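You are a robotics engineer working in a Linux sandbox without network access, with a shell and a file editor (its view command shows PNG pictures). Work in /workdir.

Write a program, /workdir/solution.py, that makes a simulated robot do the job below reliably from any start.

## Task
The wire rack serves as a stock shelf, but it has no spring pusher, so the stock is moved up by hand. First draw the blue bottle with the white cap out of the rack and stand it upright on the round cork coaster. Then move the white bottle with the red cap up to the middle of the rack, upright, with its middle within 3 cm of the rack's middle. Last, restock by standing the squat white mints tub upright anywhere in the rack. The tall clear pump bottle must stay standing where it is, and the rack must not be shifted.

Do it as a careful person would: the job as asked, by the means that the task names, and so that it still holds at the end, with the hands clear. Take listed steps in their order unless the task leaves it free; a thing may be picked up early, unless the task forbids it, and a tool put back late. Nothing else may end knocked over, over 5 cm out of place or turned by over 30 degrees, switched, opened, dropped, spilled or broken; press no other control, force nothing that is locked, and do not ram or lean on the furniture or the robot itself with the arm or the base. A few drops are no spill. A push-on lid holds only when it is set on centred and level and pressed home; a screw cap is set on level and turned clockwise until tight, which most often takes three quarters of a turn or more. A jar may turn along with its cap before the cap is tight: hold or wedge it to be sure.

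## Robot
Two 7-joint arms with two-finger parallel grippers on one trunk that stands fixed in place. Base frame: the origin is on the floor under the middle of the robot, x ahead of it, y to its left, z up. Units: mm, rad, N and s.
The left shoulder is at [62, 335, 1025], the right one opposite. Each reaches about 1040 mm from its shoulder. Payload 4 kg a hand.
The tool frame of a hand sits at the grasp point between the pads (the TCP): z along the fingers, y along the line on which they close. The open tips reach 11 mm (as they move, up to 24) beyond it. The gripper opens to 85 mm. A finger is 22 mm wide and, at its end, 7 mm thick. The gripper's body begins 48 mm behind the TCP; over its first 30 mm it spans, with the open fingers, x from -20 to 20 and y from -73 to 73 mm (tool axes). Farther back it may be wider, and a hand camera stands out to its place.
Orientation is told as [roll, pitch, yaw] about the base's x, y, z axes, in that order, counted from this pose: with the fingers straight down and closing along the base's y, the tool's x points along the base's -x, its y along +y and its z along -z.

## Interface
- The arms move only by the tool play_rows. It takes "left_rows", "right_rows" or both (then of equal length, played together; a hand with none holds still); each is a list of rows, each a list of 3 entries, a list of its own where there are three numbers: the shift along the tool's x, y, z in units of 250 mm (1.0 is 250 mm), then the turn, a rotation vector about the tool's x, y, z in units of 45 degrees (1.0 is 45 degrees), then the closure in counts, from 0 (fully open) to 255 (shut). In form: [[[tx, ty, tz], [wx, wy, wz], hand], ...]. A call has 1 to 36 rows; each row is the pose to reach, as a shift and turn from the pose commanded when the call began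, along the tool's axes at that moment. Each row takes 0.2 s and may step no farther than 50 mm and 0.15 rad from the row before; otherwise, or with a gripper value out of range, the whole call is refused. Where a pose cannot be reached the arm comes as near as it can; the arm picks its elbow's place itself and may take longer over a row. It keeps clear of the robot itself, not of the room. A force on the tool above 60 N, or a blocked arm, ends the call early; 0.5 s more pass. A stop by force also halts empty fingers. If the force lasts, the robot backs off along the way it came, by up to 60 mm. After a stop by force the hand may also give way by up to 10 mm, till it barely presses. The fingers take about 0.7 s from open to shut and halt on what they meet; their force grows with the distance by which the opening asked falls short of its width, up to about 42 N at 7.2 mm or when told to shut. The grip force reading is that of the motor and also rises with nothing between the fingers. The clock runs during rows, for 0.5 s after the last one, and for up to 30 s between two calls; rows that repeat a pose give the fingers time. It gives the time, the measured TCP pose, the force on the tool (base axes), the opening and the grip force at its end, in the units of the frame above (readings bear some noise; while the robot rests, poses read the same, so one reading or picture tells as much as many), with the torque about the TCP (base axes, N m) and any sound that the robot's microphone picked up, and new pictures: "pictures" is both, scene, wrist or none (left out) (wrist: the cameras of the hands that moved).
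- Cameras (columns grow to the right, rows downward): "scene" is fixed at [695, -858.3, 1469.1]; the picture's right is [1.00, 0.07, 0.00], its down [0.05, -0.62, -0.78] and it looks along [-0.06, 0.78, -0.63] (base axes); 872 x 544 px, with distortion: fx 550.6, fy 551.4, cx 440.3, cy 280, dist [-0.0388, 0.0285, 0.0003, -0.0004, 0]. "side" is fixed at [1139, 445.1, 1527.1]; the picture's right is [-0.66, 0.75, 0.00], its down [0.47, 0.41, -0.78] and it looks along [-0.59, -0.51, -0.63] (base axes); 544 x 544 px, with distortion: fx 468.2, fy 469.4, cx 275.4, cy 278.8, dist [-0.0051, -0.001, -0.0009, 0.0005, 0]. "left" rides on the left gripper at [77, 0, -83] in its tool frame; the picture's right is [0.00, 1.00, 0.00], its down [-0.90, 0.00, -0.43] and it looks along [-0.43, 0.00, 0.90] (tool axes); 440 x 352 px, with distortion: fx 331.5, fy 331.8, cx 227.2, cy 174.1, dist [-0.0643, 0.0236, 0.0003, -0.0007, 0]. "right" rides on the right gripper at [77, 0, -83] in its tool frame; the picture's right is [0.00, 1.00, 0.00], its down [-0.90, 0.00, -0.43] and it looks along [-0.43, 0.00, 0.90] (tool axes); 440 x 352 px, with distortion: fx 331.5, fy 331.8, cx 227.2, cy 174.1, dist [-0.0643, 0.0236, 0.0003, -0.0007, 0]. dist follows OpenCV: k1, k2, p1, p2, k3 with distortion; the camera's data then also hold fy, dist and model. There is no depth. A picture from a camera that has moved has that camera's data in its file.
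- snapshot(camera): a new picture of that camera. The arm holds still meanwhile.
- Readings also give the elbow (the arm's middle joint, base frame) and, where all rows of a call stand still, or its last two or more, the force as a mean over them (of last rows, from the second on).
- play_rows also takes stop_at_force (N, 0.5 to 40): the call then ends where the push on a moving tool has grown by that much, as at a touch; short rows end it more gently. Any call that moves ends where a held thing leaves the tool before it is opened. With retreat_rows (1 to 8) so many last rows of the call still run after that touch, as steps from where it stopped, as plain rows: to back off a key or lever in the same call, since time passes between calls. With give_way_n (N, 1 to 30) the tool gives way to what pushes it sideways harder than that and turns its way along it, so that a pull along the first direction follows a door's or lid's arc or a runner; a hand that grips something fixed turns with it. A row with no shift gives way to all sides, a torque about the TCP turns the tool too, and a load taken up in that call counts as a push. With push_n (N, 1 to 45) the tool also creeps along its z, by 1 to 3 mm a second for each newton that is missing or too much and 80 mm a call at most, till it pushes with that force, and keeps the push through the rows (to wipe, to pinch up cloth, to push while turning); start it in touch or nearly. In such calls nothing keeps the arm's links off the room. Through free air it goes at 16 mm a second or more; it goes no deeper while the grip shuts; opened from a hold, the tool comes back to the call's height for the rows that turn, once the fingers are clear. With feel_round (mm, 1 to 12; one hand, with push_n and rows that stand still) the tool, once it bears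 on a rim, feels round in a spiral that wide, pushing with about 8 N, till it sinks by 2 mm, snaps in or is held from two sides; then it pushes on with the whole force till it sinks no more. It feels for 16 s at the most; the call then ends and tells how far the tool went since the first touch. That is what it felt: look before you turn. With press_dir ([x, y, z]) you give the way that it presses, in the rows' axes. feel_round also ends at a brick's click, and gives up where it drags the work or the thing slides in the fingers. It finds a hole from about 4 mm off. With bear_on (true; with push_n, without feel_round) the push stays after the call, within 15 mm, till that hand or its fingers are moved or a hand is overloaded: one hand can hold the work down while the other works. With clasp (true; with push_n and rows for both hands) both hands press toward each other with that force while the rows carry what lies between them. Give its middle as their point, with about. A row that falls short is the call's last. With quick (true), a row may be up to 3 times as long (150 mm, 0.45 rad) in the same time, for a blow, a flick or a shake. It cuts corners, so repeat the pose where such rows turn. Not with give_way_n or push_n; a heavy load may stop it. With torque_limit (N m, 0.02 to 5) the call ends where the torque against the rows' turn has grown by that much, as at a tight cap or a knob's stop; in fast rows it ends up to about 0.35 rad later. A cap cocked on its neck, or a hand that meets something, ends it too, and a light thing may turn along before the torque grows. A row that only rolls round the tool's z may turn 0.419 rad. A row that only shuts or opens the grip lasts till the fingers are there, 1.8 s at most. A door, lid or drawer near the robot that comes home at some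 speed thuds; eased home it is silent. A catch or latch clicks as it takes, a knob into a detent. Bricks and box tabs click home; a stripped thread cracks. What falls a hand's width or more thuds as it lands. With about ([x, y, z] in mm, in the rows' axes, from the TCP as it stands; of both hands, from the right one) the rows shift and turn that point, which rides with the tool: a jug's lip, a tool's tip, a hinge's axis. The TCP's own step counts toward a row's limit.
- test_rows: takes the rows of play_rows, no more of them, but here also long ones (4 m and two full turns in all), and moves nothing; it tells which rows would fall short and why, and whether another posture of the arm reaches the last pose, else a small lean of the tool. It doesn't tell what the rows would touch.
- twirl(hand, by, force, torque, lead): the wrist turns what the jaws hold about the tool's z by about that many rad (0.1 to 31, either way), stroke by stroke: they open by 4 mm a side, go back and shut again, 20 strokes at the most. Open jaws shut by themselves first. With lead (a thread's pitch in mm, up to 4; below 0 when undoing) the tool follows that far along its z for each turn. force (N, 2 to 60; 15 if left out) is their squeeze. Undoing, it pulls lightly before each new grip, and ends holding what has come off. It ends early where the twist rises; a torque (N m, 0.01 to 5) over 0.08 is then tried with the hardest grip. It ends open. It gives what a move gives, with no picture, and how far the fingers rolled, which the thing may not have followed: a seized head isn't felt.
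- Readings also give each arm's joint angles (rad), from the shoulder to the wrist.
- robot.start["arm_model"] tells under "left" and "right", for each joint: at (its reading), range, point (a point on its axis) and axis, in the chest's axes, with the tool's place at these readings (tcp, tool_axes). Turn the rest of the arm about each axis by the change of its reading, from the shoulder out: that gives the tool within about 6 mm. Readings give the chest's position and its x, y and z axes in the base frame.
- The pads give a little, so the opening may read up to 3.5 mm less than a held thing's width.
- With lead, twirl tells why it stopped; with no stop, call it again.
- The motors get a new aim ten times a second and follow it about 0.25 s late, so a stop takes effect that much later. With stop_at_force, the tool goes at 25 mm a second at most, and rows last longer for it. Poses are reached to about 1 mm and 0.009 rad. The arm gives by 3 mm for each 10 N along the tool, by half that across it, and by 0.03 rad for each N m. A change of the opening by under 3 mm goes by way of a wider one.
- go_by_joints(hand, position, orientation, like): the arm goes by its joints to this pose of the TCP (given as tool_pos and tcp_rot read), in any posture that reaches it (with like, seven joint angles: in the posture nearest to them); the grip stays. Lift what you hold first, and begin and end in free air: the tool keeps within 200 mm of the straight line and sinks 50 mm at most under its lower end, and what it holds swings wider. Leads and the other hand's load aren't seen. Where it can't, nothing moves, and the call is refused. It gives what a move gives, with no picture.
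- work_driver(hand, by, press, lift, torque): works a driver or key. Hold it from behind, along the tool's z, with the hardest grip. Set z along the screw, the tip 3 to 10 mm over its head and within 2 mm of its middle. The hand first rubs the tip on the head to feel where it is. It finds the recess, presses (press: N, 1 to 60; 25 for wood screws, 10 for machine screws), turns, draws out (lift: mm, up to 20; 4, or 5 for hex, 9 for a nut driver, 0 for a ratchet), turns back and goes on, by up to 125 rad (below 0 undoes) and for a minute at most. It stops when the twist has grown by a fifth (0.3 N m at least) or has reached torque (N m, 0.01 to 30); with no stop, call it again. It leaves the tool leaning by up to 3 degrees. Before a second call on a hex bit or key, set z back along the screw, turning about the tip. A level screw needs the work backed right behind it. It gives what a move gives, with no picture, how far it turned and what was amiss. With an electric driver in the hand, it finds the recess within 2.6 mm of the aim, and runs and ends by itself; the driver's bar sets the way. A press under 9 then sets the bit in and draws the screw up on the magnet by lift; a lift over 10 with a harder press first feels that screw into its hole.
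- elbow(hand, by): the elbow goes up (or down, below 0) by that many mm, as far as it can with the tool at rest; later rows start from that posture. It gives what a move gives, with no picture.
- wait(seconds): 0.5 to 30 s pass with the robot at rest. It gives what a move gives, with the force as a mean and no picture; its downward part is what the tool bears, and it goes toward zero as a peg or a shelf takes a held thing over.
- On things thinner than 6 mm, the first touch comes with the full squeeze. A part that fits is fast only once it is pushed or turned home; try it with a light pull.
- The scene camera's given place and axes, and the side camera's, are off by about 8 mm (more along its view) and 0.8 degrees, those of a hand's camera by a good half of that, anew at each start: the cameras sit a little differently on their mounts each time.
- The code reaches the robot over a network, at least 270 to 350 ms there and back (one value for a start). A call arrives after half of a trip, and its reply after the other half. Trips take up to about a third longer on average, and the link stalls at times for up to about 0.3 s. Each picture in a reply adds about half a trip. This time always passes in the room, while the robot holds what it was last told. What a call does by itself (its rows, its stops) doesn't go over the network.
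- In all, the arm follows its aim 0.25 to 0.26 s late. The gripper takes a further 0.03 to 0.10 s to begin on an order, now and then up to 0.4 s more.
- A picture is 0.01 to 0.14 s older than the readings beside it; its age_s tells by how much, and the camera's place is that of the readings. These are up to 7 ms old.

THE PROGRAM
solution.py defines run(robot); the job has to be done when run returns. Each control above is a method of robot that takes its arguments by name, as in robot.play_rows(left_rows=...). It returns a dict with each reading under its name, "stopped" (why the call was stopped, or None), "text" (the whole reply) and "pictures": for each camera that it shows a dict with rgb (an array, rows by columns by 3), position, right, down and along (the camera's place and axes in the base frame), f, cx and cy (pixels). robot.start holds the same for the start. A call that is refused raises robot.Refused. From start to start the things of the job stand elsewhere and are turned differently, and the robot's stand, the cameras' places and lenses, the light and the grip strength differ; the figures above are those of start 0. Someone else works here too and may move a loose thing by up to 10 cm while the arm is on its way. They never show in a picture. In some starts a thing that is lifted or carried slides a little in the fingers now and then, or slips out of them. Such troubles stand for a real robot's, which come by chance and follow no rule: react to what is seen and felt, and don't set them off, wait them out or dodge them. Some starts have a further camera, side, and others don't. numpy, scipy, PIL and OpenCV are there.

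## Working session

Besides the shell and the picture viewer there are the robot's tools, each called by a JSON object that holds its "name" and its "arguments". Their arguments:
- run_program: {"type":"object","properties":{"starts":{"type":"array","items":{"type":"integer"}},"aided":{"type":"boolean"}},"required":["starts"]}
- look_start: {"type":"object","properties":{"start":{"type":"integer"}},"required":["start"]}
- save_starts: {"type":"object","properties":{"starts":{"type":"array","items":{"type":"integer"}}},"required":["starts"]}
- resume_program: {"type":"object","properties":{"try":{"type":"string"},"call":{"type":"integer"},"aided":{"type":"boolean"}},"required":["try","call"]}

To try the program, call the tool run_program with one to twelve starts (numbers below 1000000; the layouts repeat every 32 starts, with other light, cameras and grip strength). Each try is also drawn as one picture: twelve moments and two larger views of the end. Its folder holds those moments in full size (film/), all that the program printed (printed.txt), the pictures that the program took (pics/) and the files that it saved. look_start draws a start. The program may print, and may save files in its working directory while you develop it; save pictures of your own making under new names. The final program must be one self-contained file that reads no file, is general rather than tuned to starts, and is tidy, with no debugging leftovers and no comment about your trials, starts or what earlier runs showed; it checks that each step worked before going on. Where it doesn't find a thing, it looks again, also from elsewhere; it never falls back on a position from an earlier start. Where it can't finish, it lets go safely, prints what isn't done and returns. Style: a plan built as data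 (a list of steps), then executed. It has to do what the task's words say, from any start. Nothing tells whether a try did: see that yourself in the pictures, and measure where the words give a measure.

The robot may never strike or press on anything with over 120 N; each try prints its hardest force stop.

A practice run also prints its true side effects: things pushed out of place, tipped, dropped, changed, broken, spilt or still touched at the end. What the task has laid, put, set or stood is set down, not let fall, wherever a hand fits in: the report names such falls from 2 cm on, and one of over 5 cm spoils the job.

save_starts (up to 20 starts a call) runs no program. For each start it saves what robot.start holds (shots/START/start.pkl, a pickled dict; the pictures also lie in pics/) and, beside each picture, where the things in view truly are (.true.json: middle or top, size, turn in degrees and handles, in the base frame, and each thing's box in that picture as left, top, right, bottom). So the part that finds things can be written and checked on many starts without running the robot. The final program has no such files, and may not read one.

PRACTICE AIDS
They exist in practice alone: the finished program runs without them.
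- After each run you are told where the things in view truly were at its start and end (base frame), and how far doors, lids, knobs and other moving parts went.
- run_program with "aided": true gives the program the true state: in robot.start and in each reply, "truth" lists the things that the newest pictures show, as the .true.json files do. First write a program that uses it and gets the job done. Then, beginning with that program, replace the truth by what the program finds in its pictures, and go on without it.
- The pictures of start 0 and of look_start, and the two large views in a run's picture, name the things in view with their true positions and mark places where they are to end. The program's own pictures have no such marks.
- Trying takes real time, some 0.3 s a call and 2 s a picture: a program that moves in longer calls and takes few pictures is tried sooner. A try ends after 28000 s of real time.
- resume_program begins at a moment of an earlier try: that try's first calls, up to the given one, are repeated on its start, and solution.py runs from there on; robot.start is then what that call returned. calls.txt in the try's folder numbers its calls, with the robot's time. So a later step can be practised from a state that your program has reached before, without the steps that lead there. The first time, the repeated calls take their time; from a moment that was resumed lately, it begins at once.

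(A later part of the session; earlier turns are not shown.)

View /workdir/tmp/p60.png

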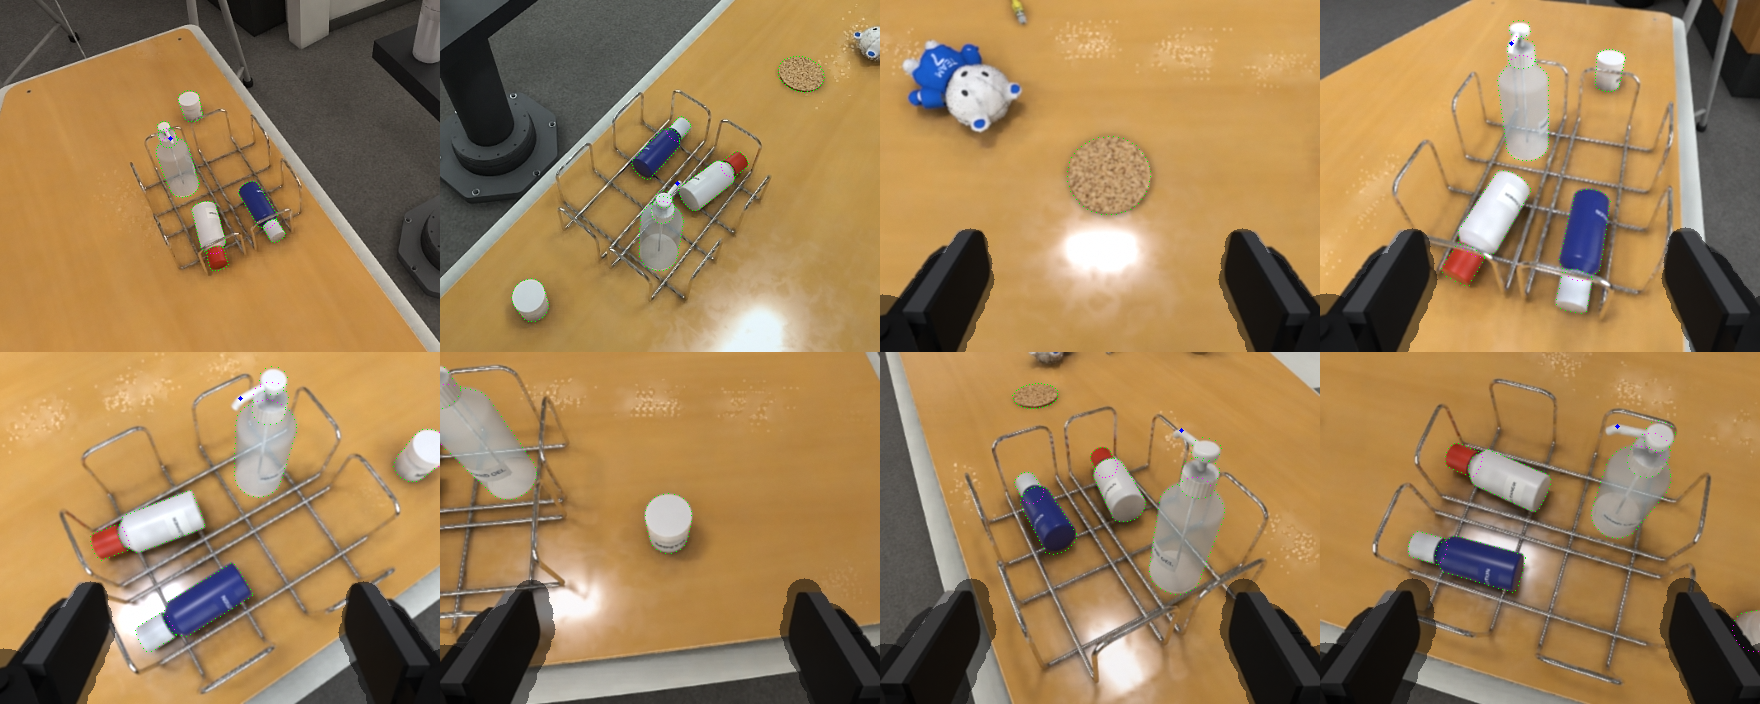

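```bash
cd /workdir && ls && wc -l dev/*.py && cat build.sh && cat dev/p1_geometry.py
```

```text
brief.sh
build.sh
dev
pics
runs
shots
show.sh
solution.py
start0
tmp
   51 dev/base0.py
   61 dev/dbg.py
   26 dev/e1.py
   17 dev/e2.py
   28 dev/e3.py
  279 dev/p1_geometry.py
  391 dev/p2_vision.py
  348 dev/p3_planning.py
  106 dev/p4_robot.py
  293 dev/p5_job.py
 1600 total
#!/bin/sh
cd /workdir && cat dev/p1_geometry.py dev/p2_vision.py dev/p3_planning.py dev/p4_robot.py dev/p5_job.py > solution.py
[ "$1" = final ] || cat dev/dbg.py >> solution.py
python -c "import ast;ast.parse(open('/workdir/solution.py').read())"
"""Moves up the stock in a wire rack: bottle out, bottle up to the middle, tub in.

The rack and the things are found by fitting their shapes to pictures from several
sides; the rack's wires also serve to calibrate the cameras. Grasps and paths are
searched against these shapes. Units: mm, rad, N; base frame unless said otherwise.
"""
import itertools
from dataclasses import dataclass, replace
from functools import cached_property, lru_cache
from typing import Callable, NamedTuple

import cv2
import numpy as np
from scipy import ndimage
from scipy.optimize import least_squares
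from scipy.sparse.csgraph import dijkstra
from scipy.spatial.transform import Rotation

# ---------------------------------------------------------------- the workplace

TABLE = 768.0                                   # height of the table top
AREA = ((480, 1200), (-760, 920))               # the part of it that is searched
UP = np.array([0.0, 0.0, 1.0])

BLUE, WHITE, TUB, PUMP, COASTER = "blue bottle", "white bottle", "mints tub", "pump bottle", "coaster"

# Each thing is a stack of convex, round parts: (colour, outline as (height, radius) pairs).
# It is searched for by its first part.
SHAPES = {
    BLUE: (("blue", ((0, 24), (93, 24), (106, 13))), ("white", ((106, 17), (142, 17)))),
    WHITE: (("red", ((106, 18.5), (142, 18.5))), ("white", ((0, 26), (93, 26), (106, 14)))),
    PUMP: (("white", ((0, 34), (124, 34), (152, 14))), ("white", ((152, 17), (174, 17))),
           ("white", ((192, 12), (200, 12)))),
    TUB: (("white", ((0, 24), (43, 25.5), (61, 25.5))),),
    COASTER: (("cork", ((0, 50), (6, 50))),),
}

# The rack in its own frame: rails along y lie on cross wires along x, and each pair of
# wires is bent up into a loop at both ends. Things stand on the two middle rails, or on
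# the table in the gaps.
RAILS, CROSS_WIRES = (12, 98.5), (32, 118)
RACK_HALF = (143, 160)
RAIL_TOP, LOOP_TOP, WIRE = 10, 108, 2.5

# ---------------------------------------------------------------- the robot

SIDES = {"left": 1, "right": -1}
UPPER_ARM, FOREARM, WRIST_TO_TCP = 421, 314, 310
HAND_CAMERA = np.array([77.0, 0.0, -83.0])
CAMERA_PITCH = 0.445                            # between the tool's z and its camera's view
FULL_OPENING, SHUT = 85.0, 255


# ---------------------------------------------------------------- geometry

class Pose(NamedTuple):
    """A position and a rotation matrix, or a stack of each."""
    p: np.ndarray
    R: np.ndarray

    def to_base(self, points):
        return points @ np.swapaxes(self.R, -1, -2) + self.p[..., None, :]

    def shifted(self, by):
        return Pose(self.p + by, self.R)

    def at(self, index):
        return Pose(self.p[index], self.R[index])


def stack(poses):
    return Pose(np.array([pose.p for pose in poses]), np.array([pose.R for pose in poses]))


def length(v):
    return np.sqrt((np.asarray(v) ** 2).sum(-1))


def unit(v):
    return v / np.maximum(length(v), 1e-9)[..., None]


def turn(vector):
    return Rotation.from_rotvec(vector).as_matrix()


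def about(axis, angle):
    """Rotation about x, y or z (0, 1, 2) by an angle or an array of them."""
    return turn(np.multiply.outer(angle, np.eye(3)[axis]))


def angle_between(a, b):
    return np.arccos(np.clip((unit(a) * unit(b)).sum(-1), -1, 1))


def swing(a, b):
    """Rotation vector of the shortest turn from direction a to direction b."""
    return unit(np.cross(a, b)) * angle_between(a, b)[..., None]


def heading(v):
    return np.arctan2(v[..., 1], v[..., 0])


def wrap(angle):
    return (angle + np.pi) % (2 * np.pi) - np.pi


def line(a, b, spacing):
    return np.linspace(a, b, int(np.ceil(length(np.subtract(b, a)) / spacing)) + 1)


def ring(radius, height, count):
    angles = np.arange(count) * 2 * np.pi / count
    return np.c_[radius * np.cos(angles), radius * np.sin(angles), np.full(count, height)]


def grid(*axes):
    return np.stack(np.meshgrid(*axes, indexing="ij"), -1)


def segment_distance(points, a, b):
    a, ab = np.asarray(a), np.subtract(b, a)
    along = np.clip((points - a) @ ab / (ab @ ab), 0, 1)
    return length(points - a - along[..., None] * ab)


def lookup(table, indices):
    """Interpolated values of an array at fractional indices (last axis)."""
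    return ndimage.map_coordinates(table, np.moveaxis(indices, -1, 0), order=1, mode="nearest")


@lru_cache
def outline_field(name):
    """Signed distance to a thing's outline, by (height + 80, radius) in half millimetres."""
    heights, radii = grid(np.arange(-80, 280, 0.5), np.arange(0, 130, 0.5)).transpose(2, 0, 1)
    inside = np.zeros(heights.shape, bool)
    for _, outline in SHAPES[name]:
        inside |= radii <= np.interp(heights, *zip(*outline), left=-1, right=-1)
    return (ndimage.distance_transform_edt(~inside) - ndimage.distance_transform_edt(inside)) / 2


@dataclass
class Thing:
    """A round thing: the middle of its base, and its axis from there to the top."""
    name: str
    foot: np.ndarray
    axis: np.ndarray
    spout: np.ndarray = None                    # the tip of the pump's spout

    @cached_property
    def height(self):
        return max(outline[-1][0] for _, outline in SHAPES[self.name])

    @property
    def radius(self):
        return max(radius for _, outline in SHAPES[self.name] for _, radius in outline)

    @property
    def middle(self):
        return self.point(self.height / 2)

    @property
    def tilt(self):
        return angle_between(self.axis, UP)

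    @cached_property
    def pose(self):
        return Pose(self.foot, turn(swing(UP, self.axis)))

    def point(self, height):
        return self.foot + height * self.axis

    def carried(self, source, target):
        """The thing as it is once a hand that holds it has gone from one pose to another."""
        R = target.R @ source.R.T
        return Thing(self.name, target.p + R @ (self.foot - source.p), R @ self.axis)

    def gap_to(self, other):
        return max(length(self.point(h) - other.point(h)) for h in (0, self.height))

    def distance(self, points):
        offset = points - self.foot
        height = offset @ self.axis
        radius = np.sqrt(np.maximum((offset ** 2).sum(-1) - height ** 2, 0))
        field = outline_field(self.name)
        distance = field[np.clip(2 * height + 160.5, 0, len(field) - 1).astype(int),
                         np.minimum(2 * radius + 0.5, field.shape[1] - 1).astype(int)]
        if self.spout is not None:
            distance = np.minimum(distance, segment_distance(points, self.point(self.height - 5), self.spout) - 6)
        return distance


@lru_cache
def thing_spheres(name):
    """Spheres (x, y, z, radius) that fill a thing, in its own frame."""
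    centres = []
    for _, outline in SHAPES[name]:
        (low, _), (high, _) = outline[0], outline[-1]
        centres.append(line((0, 0, low + 5), (0, 0, high - 5), 7))
        centres += [ring(radius - 4, np.clip(height, low + 4, high - 4), 14) for height, radius in outline]
        centres.append(ring(outline[0][1] / 2, low + 6, 7))
    centres = np.vstack(centres)
    return np.c_[centres, -Thing(name, np.zeros(3), UP).distance(centres)]


def rack_wires():
    """The straight pieces of wire in one quarter of the rack."""
    (x, y), top, bend = RACK_HALF, LOOP_TOP, 13
    (x1, x2), (y1, y2), rail = RAILS, CROSS_WIRES, RAIL_TOP - WIRE
    lengthwise = [(x1, 0, rail), (x1, y, rail), (x1, y, top - bend), (x1 + bend, y, top),
                  (x2 - bend, y, top), (x2, y, top - bend), (x2, y, rail), (x2, 0, rail)]
    crosswise = [(0, y1, 3.5), (x, y1, 3.5), (x, y1, top - bend), (x, y1 + bend, top),
                 (x, y2 - bend, top), (x, y2, top - bend), (x, y2, 3.5), (0, y2, 3.5)]
    return [piece for path in (lengthwise, crosswise) for piece in zip(path, path[1:])]


@lru_cache
def rack_field():
    """Distance to the wires in one quarter of the rack, every 2.5 mm."""
    points = grid(np.arange(0, 225, 2.5), np.arange(0, 240, 2.5), np.arange(0, 190, 2.5))
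    return np.min([segment_distance(points, a, b) for a, b in rack_wires()], axis=0) - WIRE


@lru_cache
def rack_marks():
    """Points on the level wires, which show clearly in pictures, and the wires' directions."""
    points, directions = [], []
    for (a, b), mirror in itertools.product(rack_wires(), itertools.product((1, -1), (1, -1), (1,))):
        if a[2] == b[2]:
            points.append(line(a, b, 9)[1:-1] * mirror)
            directions.append(np.tile(unit(np.subtract(b, a) * mirror), (len(points[-1]), 1)))
    return np.vstack(points), np.vstack(directions)


def rack_pose(x, y, yaw):
    return Pose(np.array([x, y, TABLE]), about(2, yaw))


def rack_distance(rack, points):
    return lookup(rack_field(), np.abs((points - rack.p) @ rack.R) / 2.5)


@lru_cache
def finger_spheres(opening):
    """Spheres (x, y, z, radius) that fill both fingers and their links, in the tool frame."""
    y = opening / 2 + 7.8
    z = -74 + np.sqrt(57.2 ** 2 - (y - 12.7) ** 2)
    knuckle, crank = (y + 17.3, z - 6.5), (59, z - 56)
    bars = (((y - 4.1, z + 27), (y - 4.1, z + 38), 11, 3.7),    # from, to, half width, radius
            ((y - 2.3, z + 5), (y - 2.3, z + 24), 11, 5.5),
            ((y + 1, z), knuckle, 14, 6.5), (knuckle, crank, 14, 7),
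            (crank, (32, -81), 7, 7), ((y, z - 2), (14, -72), 19.5, 6))
    return np.array([(x, side * y, z, radius)
                     for a, b, half, radius in bars for y, z in line(a, b, 1.6 * radius) for side in (1, -1)
                     for x in line(radius - half, half - radius, 2.3 * radius)])


@lru_cache
def hand_spheres(opening):
    """The same for the whole hand, with its camera and the wrist."""
    blocks = (((-20, -26, -90), (20, 26, -48), 11),             # low corner, high corner, radius
              ((-55, -16, -122), (-30, 16, -79), 9),
              ((60, -15, -116), (98, 15, -79), 11),
              ((30, -47, -160), (80, 47, -127), 15))
    spheres = [finger_spheres(opening), np.c_[ring(26, -101, 12), np.full(12, 12)]]
    for low, high, radius in blocks:
        centres = grid(*(line(a + radius, b - radius, 1.6 * radius) for a, b in zip(low, high))).reshape(-1, 3)
        spheres.append(np.c_[centres, np.full(len(centres), radius)])
    spheres.append([(0, 0, z, np.interp(z, (-310, -230), (54, 39))) for z in line(-125, -WRIST_TO_TCP, 20)])
    return np.vstack(spheres)


def shoulder(hand):
    return np.array([62.0, 335.0 * SIDES[hand], 1025.0])


def wrist(pose):
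    return pose.p - WRIST_TO_TCP * pose.R[..., 2]
```

```bash
cd /workdir && cat dev/p2_vision.py
```

```text
# ---------------------------------------------------------------- pictures

def ramp(values, zero, one):
    return np.clip((values - zero) / (one - zero), 0, 1)


class View:
    """One picture: its camera, its colour classes, and what the robot hides in it."""

    def __init__(self, camera, picture, errors, robot_spheres):
        self.camera, self.picture, self.errors = camera, picture, errors
        self.axes = np.column_stack([picture[key] for key in ("right", "down", "along")])
        self.rgb = cv2.GaussianBlur(picture["rgb"].astype(np.float32), (0, 0), 0.7)
        self.classify()
        self.robot_depth = np.full(self.rgb.shape[:2], np.inf, np.float32)
        pixels, depths = self.project(robot_spheres[:, :3])
        for i in np.argsort(-depths):
            if depths[i] > robot_spheres[i, 3] + 10 and np.abs(pixels[i]).max() < 2000:
                size = (1.15 * robot_spheres[i, 3] + 2) * picture["f"] / depths[i]
                cv2.circle(self.robot_depth, np.round(pixels[i]).astype(int), int(size), float(depths[i]), -1)

    def classify(self):
        """Colours are judged against the wood of the table, which takes out the light's cast."""
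        red, green, blue = np.log(self.rgb + 12).transpose(2, 0, 1)
        cool, yellow = blue - red, green - red
        wood = (cool < -0.6) & (yellow > -0.65) & (green > 4.1)
        if wood.sum() > 500:
            cool, yellow, light = (c - np.median(c[wood]) for c in (cool, yellow, green))
        else:
            cool, yellow, light = cool + 1.1, yellow + 0.35, green - 4.9
        not_red = ramp(yellow, -0.45, -0.25)
        self.colours = {
            "blue": ramp(cool - yellow, 0.6, 0.78) * ramp(light, -0.15, -0.4) * ramp(yellow, 0.75, 0.55),
            "red": ramp(yellow, -0.3, -0.55),
            "white": ramp(cool, 0.3, 0.55) * ramp(cool - yellow, 0.95, 0.75) * ramp(light, -0.65, -0.35) * not_red,
            "cork": ramp(cv2.medianBlur(cool, 5), 0.08, 0.2) * ramp(cv2.medianBlur(cool, 5), 0.6, 0.45),
            "wood": ramp(cool, 0.55, 0.4) * not_red,
        }
        brush = cv2.getStructuringElement(cv2.MORPH_ELLIPSE, (11, 11))
        thin = cv2.morphologyEx(np.minimum(cool, 1.2), cv2.MORPH_TOPHAT, brush)
        self.wires = cv2.GaussianBlur(np.minimum(thin, 0.9), (0, 0), 0.8)

    def pose(self, error=None):
        """The camera's place and axes, corrected by its mounting error (mm, mrad)."""
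        error = self.errors[self.camera] if error is None else error
        return Pose(self.picture["position"] + self.axes @ error[:3], self.axes @ cv2.Rodrigues(error[3:] / 1000)[0])

    def project(self, points, error=None):
        """Pixels (column, row) and depths of points."""
        camera, picture = self.pose(error), self.picture
        local = (points - camera.p) @ camera.R
        depth = np.maximum(local[..., 2], 1)
        x, y = local[..., 0] / depth, local[..., 1] / depth
        k1, k2, p1, p2, k3 = picture.get("dist", np.zeros(5))
        r2 = np.minimum(x * x + y * y, 1.5)
        radial = 1 + r2 * (k1 + r2 * (k2 + r2 * k3))
        x, y = (x * radial + 2 * p1 * x * y + p2 * (r2 + 2 * x * x),
                y * radial + 2 * p2 * x * y + p1 * (r2 + 2 * y * y))
        return np.stack([picture["f"] * x + picture["cx"],
                         picture.get("fy", picture["f"]) * y + picture["cy"]], -1), depth

    def sees(self, points, things=()):
        """Pixels of points, and which of them are in the picture and not hidden."""
        pixels, depths = self.project(points)
        seen = (depths > 20) & (pixels > 2).all(-1) & (pixels < np.array(self.rgb.shape[1::-1]) - 3).all(-1)
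        seen[seen] = self.robot_depth[tuple(pixels[seen].astype(int).T[::-1])] > depths[seen]
        if things and seen.any():
            rays = points[seen, None] + np.arange(6, 260, 11)[:, None] * unit(self.pose().p - points[seen])[:, None]
            seen[seen] = np.min([thing.distance(rays).min(-1) for thing in things], axis=0) > -2.5
        return pixels, seen


def sample(image, pixels):
    """An image's values at fractional pixels."""
    flat = pixels.reshape(-1, 2).astype(np.float32)
    padded = np.resize(flat, (len(flat) // 1024 + 1, 1024, 2))
    values = cv2.remap(image, padded, None, cv2.INTER_LINEAR)
    return values.reshape(-1, *image.shape[2:])[:len(flat)].reshape(pixels.shape[:-1] + image.shape[2:])


def mean_over_views(views, points, images, things=()):
    """For each image of a view, its mean at the points over the views that see them.

    Points that few views see are marked down."""
    total, count = 0, 0
    for view in views:
        pixels, seen = view.sees(points, things)
        total = total + np.array([sample(image, pixels) * seen for image in images(view)])
        count = count + seen
    return total / np.maximum(count + 0.3, 2.3)


def peaks(score, count, spacing):
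    """Indices of the highest local maxima."""
    found = np.argwhere((score == ndimage.maximum_filter(score, spacing)) & (score > 0.4 * score.max()))
    return found[np.argsort(-score[tuple(found.T)])[:count]]


# ---------------------------------------------------------------- finding the rack

def search_rack(views):
    """Rough (x, y, yaw) of the rack: where its floor best matches the thin lines on the table."""
    cell, half = 4, 56
    points = grid(np.arange(*AREA[0], cell), np.arange(*AREA[1], cell), [TABLE + 5])[:, :, 0]
    lines = mean_over_views(views, points, lambda view: [view.wires])[0]
    lines = cv2.GaussianBlur(ndimage.maximum_filter(lines, 2), (0, 0), 1.2).astype(np.float32)
    floor = rack_marks()[0][rack_marks()[0][:, 2] < RAIL_TOP]
    matches = []
    for yaw in np.radians(np.arange(-90, 90, 3)):
        pattern = np.zeros((2 * half + 1, 2 * half + 1), np.float32)
        np.add.at(pattern, tuple(np.round((floor @ about(2, yaw).T)[:, :2] / cell + half).astype(int).T), 1)
        match = cv2.filter2D(lines, -1, pattern - cv2.GaussianBlur(pattern, (0, 0), 6), borderType=cv2.BORDER_CONSTANT)
        matches.append((match.max(), *points.reshape(-1, 3)[match.argmax(), :2], yaw))
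    return np.array(max(matches)[1:])


def match_wires(view, rack, roughly):
    """The rack's marks that show in a view, with the pixels and normals of the wires found there."""
    marks, directions = rack_marks()
    pixels, seen = view.sees(rack.to_base(marks))
    marks, directions, pixels = marks[seen], directions[seen], pixels[seen]
    normals = unit(view.project(rack.to_base(marks + directions))[0] - pixels)[:, ::-1] * (1, -1)
    if roughly and len(marks):
        reach = 32 * view.picture["f"] / length(rack.p - view.pose().p)
        shifts = grid(*[np.arange(-reach, reach)] * 2).reshape(-1, 2)
        pixels = pixels + shifts[sample(view.wires, pixels + shifts[:, None]).sum(-1).argmax()]
    steps = np.arange(-3.5, 3.6, 0.25)
    profiles = sample(view.wires, pixels[:, None] + steps[:, None] * normals[:, None])
    best = steps[profiles.argmax(1)]
    good = (profiles.max(1) > 0.15) & (np.abs(best) < steps[-1])
    return marks[good], (pixels + best[:, None] * normals)[good], normals[good], len(marks)


def fit_rack(views, start, calibrate=False, roughly=True):
    """Fits the rack's (x, y, yaw), and on request the cameras' errors. Also gives the share of wire found."""
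    errors = views[0].errors
    cameras = sorted({view.camera for view in views}) if calibrate else []
    spread = np.ravel([(3, 3, 4, 5, 5, 5) if camera in SIDES else (5, 5, 8, 9, 9, 9) for camera in cameras])
    x = np.r_[start[:2], 100 * start[2], np.ravel([errors[camera] for camera in cameras])]

    def unpack(x):
        return rack_pose(x[0], x[1], x[2] / 100), dict(zip(cameras, x[3:].reshape(-1, 6)))

    def misfit(x):
        rack, trial = unpack(x)
        offsets = [((view.project(rack.to_base(marks), trial.get(view.camera))[0] - pixels) * normals).sum(-1)
                   for view, (marks, pixels, normals, _) in zip(views, matches)]
        return np.concatenate(offsets + [x[3:] / spread, (x[:2] - start[:2]) / 100])

    for scale in (4, 1.5, 0.8, 0.6)[0 if roughly else 1:]:
        matches = [match_wires(view, unpack(x)[0], roughly and scale == 4) for view in views]
        fit = least_squares(misfit, x, loss="soft_l1" if scale > 1 else "cauchy", f_scale=scale, max_nfev=12)
        x = fit.x
        errors.update(unpack(x)[1])
    found = (np.abs(fit.fun[:-len(x) + 1]) < 1).sum() / max(sum(match[3] for match in matches), 100)
    return x[:3] / (1, 1, 100), found


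# ---------------------------------------------------------------- finding the things

# The share of its outline that must agree for a thing to count as seen.
LEAST_SHARE = {BLUE: 0.35, WHITE: 0.35, PUMP: 0.33, TUB: 0.4, COASTER: 0.18}


class Edges(NamedTuple):
    """Points of a thing's silhouette (in its frame) and what a view shows there."""
    points: np.ndarray
    pixels: np.ndarray                          # the nearest edge of the right colour
    normals: np.ndarray                         # outward, in mm for each pixel
    strength: np.ndarray
    filled: np.ndarray                          # how well the colour just inside agrees


@lru_cache
def rim_points(outline):
    return np.vstack([ring(radius, height, 32) for height, radius in outline])


def silhouette(view, pose, outline):
    """Evenly spread points round a part as a view sees it, and their outward normals."""
    rims = rim_points(outline)
    pixels, depths = view.project(pose.to_base(rims))
    if depths.min() < 20:
        return np.zeros((0, 3)), np.zeros((0, 2))
    corners = cv2.convexHull(pixels.astype(np.float32), returnPoints=False)[:, 0]
    corners = np.r_[corners, corners[0]]
    sides = np.diff(pixels[corners], axis=0)
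    ends = np.r_[0, np.cumsum(length(sides))]
    spots = np.arange(0, ends[-1], max(6 * view.picture["f"] / depths.mean(), 3))
    points = np.column_stack([np.interp(spots, ends, values) for values in rims[corners].T])
    return points, unit(sides[np.searchsorted(ends, spots, "right") - 1])[:, ::-1] * (1, -1)


def match_edges(view, thing, others, reach):
    """Looks for the edges of a thing within reach (mm) of where they should be."""
    pose, parts = thing.pose, []
    mm = max(length(thing.middle - view.pose().p), 60) / view.picture["f"]
    steps = np.arange(-reach / mm - 3.5, reach / mm + 3.6, 0.5)
    for colour, outline in SHAPES[thing.name]:
        points, normals = silhouette(view, pose, outline)
        pixels, seen = view.sees(pose.to_base(points), [thing, *others])
        points, normals, pixels = points[seen], normals[seen], pixels[seen]
        across = pixels[:, None] + steps[:, None] * normals[:, None]
        rgb, belongs = sample(view.rgb, across), sample(view.colours[colour], across)
        change = length(rgb[:, 5:-3] - rgb[:, 3:-5]) / 170
        score = change * belongs[:, :-8] * (1 - 0.7 * belongs[:, 8:])
        best = (score * np.exp(-0.5 * (steps[4:-4] / steps[-1]) ** 2)).argmax(1)
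        near = np.clip(best[:, None] + np.arange(-3, 4), 0, score.shape[1] - 1)
        weights = np.take_along_axis(change, near, 1) ** 2 + 1e-9
        offsets = (steps[4:-4][near] * weights).sum(1) / weights.sum(1)
        filled = np.mean([sample(view.colours[colour], pixels - (1.5 + depth / mm) * normals) for depth in (1, 7)], 0)
        parts.append((points, pixels + offsets[:, None] * normals, normals * mm,
                      ramp(score.max(1), 0.015, 0.08), filled))
    return Edges(*map(np.concatenate, zip(*parts)))


def fit_thing(views, start, others, reaches=(14, 9, 6, 4, 3), upright=False):
    """Moves a thing onto its edges in the views. Gives it, and the share of its outline that agrees.

    The share is None where too little of it is in sight. An upright thing keeps its height and axis."""
    across = start.pose.R[:, :2]
    views = [view for view in views if view.sees(start.pose.to_base(thing_spheres(start.name)[::6, :3]))[1].any()]
    if not views:
        return start, None

    def place(x):
        if upright:
            return Thing(start.name, start.foot + (x[0], x[1], 0), UP)
        axis = unit(start.axis + across @ x[3:] / 50)
        return Thing(start.name, start.middle + x[:3] - axis * start.height / 2, axis)

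    def offsets(x):
        pose = place(x).pose
        return np.concatenate([((view.project(pose.to_base(edges.points))[0] - edges.pixels) * edges.normals).sum(-1)
                               for view, edges in zip(views, matches)])

    x = np.zeros(2 if upright else 5)
    for reach in reaches:
        matches = [match_edges(view, place(x), others, reach) for view in views]
        strength = np.concatenate([edges.strength for edges in matches])
        if len(strength) < 25:
            return start, None
        fineness = np.concatenate([1 / np.maximum(length(edges.normals), 1) for edges in matches])
        now = offsets(x)
        slopes = np.column_stack([offsets(x + step) - now for step in np.eye(len(x))])
        step = np.zeros(len(x))
        for _ in range(6):
            weights = strength * fineness / (1 + ((now + slopes @ step) / (reach / 3)) ** 2)
            normal = slopes.T @ (weights[:, None] * slopes) + 0.3 * np.eye(len(x))
            step = np.linalg.solve(normal, -slopes.T @ (weights * now))
        x = x + step
    on_edge = strength * ramp(np.abs(offsets(x) * fineness), 2, 1)
    return place(x), on_edge.mean() * np.concatenate([edges.filled for edges in matches]).mean()


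def directions(count):
    """Axes spread evenly from straight up to a little below level."""
    z = np.linspace(1, -0.3, count)
    angles = 2.39996 * np.arange(count)
    return np.c_[np.sqrt(1 - z * z) * np.cos(angles), np.sqrt(1 - z * z) * np.sin(angles), z]


class Volume:
    """For each small cube over the table, how much of each colour the views see there."""
    CELL = 8

    def __init__(self, views):
        self.points = grid(*(np.arange(*span, self.CELL) for span in (*AREA, (TABLE + 4, TABLE + 205))))
        names = ("blue", "red", "white")
        self.colours = dict(zip(names, mean_over_views(views, self.points, lambda v: [v.colours[n] for n in names])))

    def guesses(self, name, others):
        """Poses in which a thing would cover its colours well, apart from those of other things."""
        for other, values in itertools.product(others, self.colours.values()):
            values[other.distance(self.points) < 6] = 0
        colour, outline = SHAPES[name][0]
        (low, radius), (high, _) = outline[0], outline[-1]
        blobs = ndimage.gaussian_filter(self.colours[colour] ** 2, 0.6 * radius / self.CELL, mode="constant")
        axes = directions(300)
        frames, guesses = turn(swing(UP, axes)), []
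        for centre in self.points[tuple(peaks(blobs, 7 if colour == "white" else 3, 7).T)]:
            slides = np.linspace(-0.3, 0.3, 5) * (high - low) + (low + high) / 2
            poses = Pose(centre - slides[:, None, None] * axes, frames)
            score = 0
            for part_colour, part in SHAPES[name]:
                heights = np.linspace(part[0][0] + 4, part[-1][0] - 4, 7)
                points = poses.to_base(np.vstack([ring(0.6 * np.interp(h, *zip(*part)), h, 5) for h in heights]))
                values = lookup(self.colours[part_colour], (points - self.points[0, 0, 0]) / self.CELL)
                score = score + (values * (points[..., 2] > TABLE)).mean(-1) * np.sqrt(part[-1][0] - part[0][0])
            for _ in range(3):
                slide, best = np.unravel_index(score.argmax(), score.shape)
                guesses.append((score.max(), Thing(name, poses.p[slide, best], axes[best])))
                score[:, axes @ axes[best] > 0.85] = 0
            guesses.append((guesses[-3][0], Thing(name, np.r_[centre[:2], TABLE], UP)))
        return [thing for score, thing in guesses if score > 0.6 * max(score for score, _ in guesses)]


def coaster_guesses(views, things):
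    """Places where a disc of cork stands out from the wood round it."""
    cell = 5
    points = grid(np.arange(*AREA[0], cell), np.arange(*AREA[1], cell), [TABLE + 5])[:, :, 0]
    cork = mean_over_views(views, points, lambda view: [view.colours["cork"]], things)[0].astype(np.float32)
    radii = length(grid(*[np.arange(-15, 16) * cell] * 2))
    disc, round_it = radii < 46, (radii > 56) & (radii < 75)
    match = cv2.filter2D(cork, -1, disc / disc.sum() - 0.7 * round_it / round_it.sum(), borderType=cv2.BORDER_CONSTANT)
    return [Thing(COASTER, np.r_[spot[:2], TABLE], UP) for spot in points[tuple(peaks(match, 4, 11).T)]]


def best_fit(views, guesses, others):
    """The guess that fits the views best and lies on the table without running into other things."""
    def rate(guess, reaches):
        thing, share = fit_thing(views, guess, others, reaches, upright=guess.name == COASTER)
        spheres = thing_spheres(thing.name)
        centres = thing.pose.to_base(spheres[:, :3])
        gaps = np.min([centres[:, 2] - TABLE] + [other.distance(centres) for other in others], axis=0) - spheres[:, 3]
        afloat = (centres[:, 2] - spheres[:, 3]).min() - TABLE
        return thing, (share or 0) * ramp(gaps.min(), -16, -6) * ramp(afloat, 70, 25)

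    def ranked(guesses, reaches):
        return sorted((rate(guess, reaches) for guess in guesses), key=lambda fit: -fit[1])

    rough = [thing for thing, _ in ranked(guesses, (16, 8))[:4]]
    if not rough:
        return None, 0
    thing, share = ranked(rough, (12, 8, 5, 3))[0]
    if thing.name != COASTER and share < 0.55:
        slid = [replace(guess, foot=guess.point(by)) for guess in [thing] + rough[:2] for by in (-25, 25)]
        thing, share = ranked([thing] + slid, (14, 12, 8, 5, 3))[0]
    return thing, share


def find_spout(views, pump):
    """The tip of the pump's spout: the way in which something white stands out from its head."""
    head = pump.point(pump.height - 5)
    ways = ring(1, 0, 36) @ pump.pose.R.T
    points = head + np.arange(16, 37, 4)[:, None] * ways[:, None]
    white = mean_over_views(views, points, lambda view: [view.colours["white"]])[0]
    return head + 35 * ways[white.mean(-1).argmax()]


def search_things(views, known):
    """The known things, and those of the others that the views show."""
    things, volume = dict(known), None
    for name in (name for name in SHAPES if name not in known):
        others = list(things.values())
        if name == COASTER:
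            guesses = coaster_guesses(views, others)
        else:
            volume = volume or Volume(views)
            guesses = volume.guesses(name, others)
        thing, share = best_fit(views, guesses, others)
        if share > LEAST_SHARE[name]:
            things[name] = thing
    for name in things.keys() - known.keys():
        others = [other for other in things.values() if other.name != name]
        things[name] = fit_thing(views, things[name], others, (5, 3), upright=name == COASTER)[0]
        if name == PUMP:
            things[name].spout = find_spout(views, things[name])
    return things


class Clutter:
    """The table's extent, and whatever else is on it: columns behind which no view shows bare wood."""
    CELL = 10

    def __init__(self, views, rack, things):
        points = grid(*(np.arange(*span, self.CELL) for span in (*AREA, (TABLE + 2, TABLE + 260))))
        self.corner, floor = points[0, 0, 0], points[:, :, 0]
        bare, in_sight = np.zeros(points.shape[:3], bool), np.zeros(floor.shape[:2], bool)
        for view in views:
            pixels, seen = view.sees(points)
            bare |= seen & (sample(view.colours["wood"], pixels) > 0.6)
            in_sight |= view.sees(floor, things)[1]
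        patches = ndimage.label(ndimage.binary_opening(bare[:, :, 0], iterations=2))[0]
        cells = np.argwhere(patches == np.bincount(patches[patches > 0], minlength=1).argmax())
        top = cv2.fillConvexPoly(np.zeros(patches.shape, np.uint8), cv2.convexHull(cells[:, ::-1].astype(np.int32)), 1)
        self.from_edge = ndimage.distance_transform_edt(top) * self.CELL
        covered = in_sight & ~bare[:, :, 0] & (self.from_edge > 25)
        covered &= (np.abs((floor - rack.p) @ rack.R)[..., :2] > np.add(RACK_HALF, 20)).any(-1)
        for thing in things:
            covered &= thing.distance(floor + 20 * UP) > 25
        columns = np.logical_and.accumulate(~bare, axis=2) & ndimage.binary_opening(covered, np.ones((2, 2)))[..., None]
        self.field = ndimage.distance_transform_edt(~columns) * self.CELL - 8 if columns.any() else 999.0 + columns

    def distance(self, points):
        return lookup(self.field, (points - self.corner) / self.CELL)

    def inside_edge(self, point):
        return lookup(self.from_edge, (point[None, :2] - self.corner[:2]) / self.CELL)[0]
```

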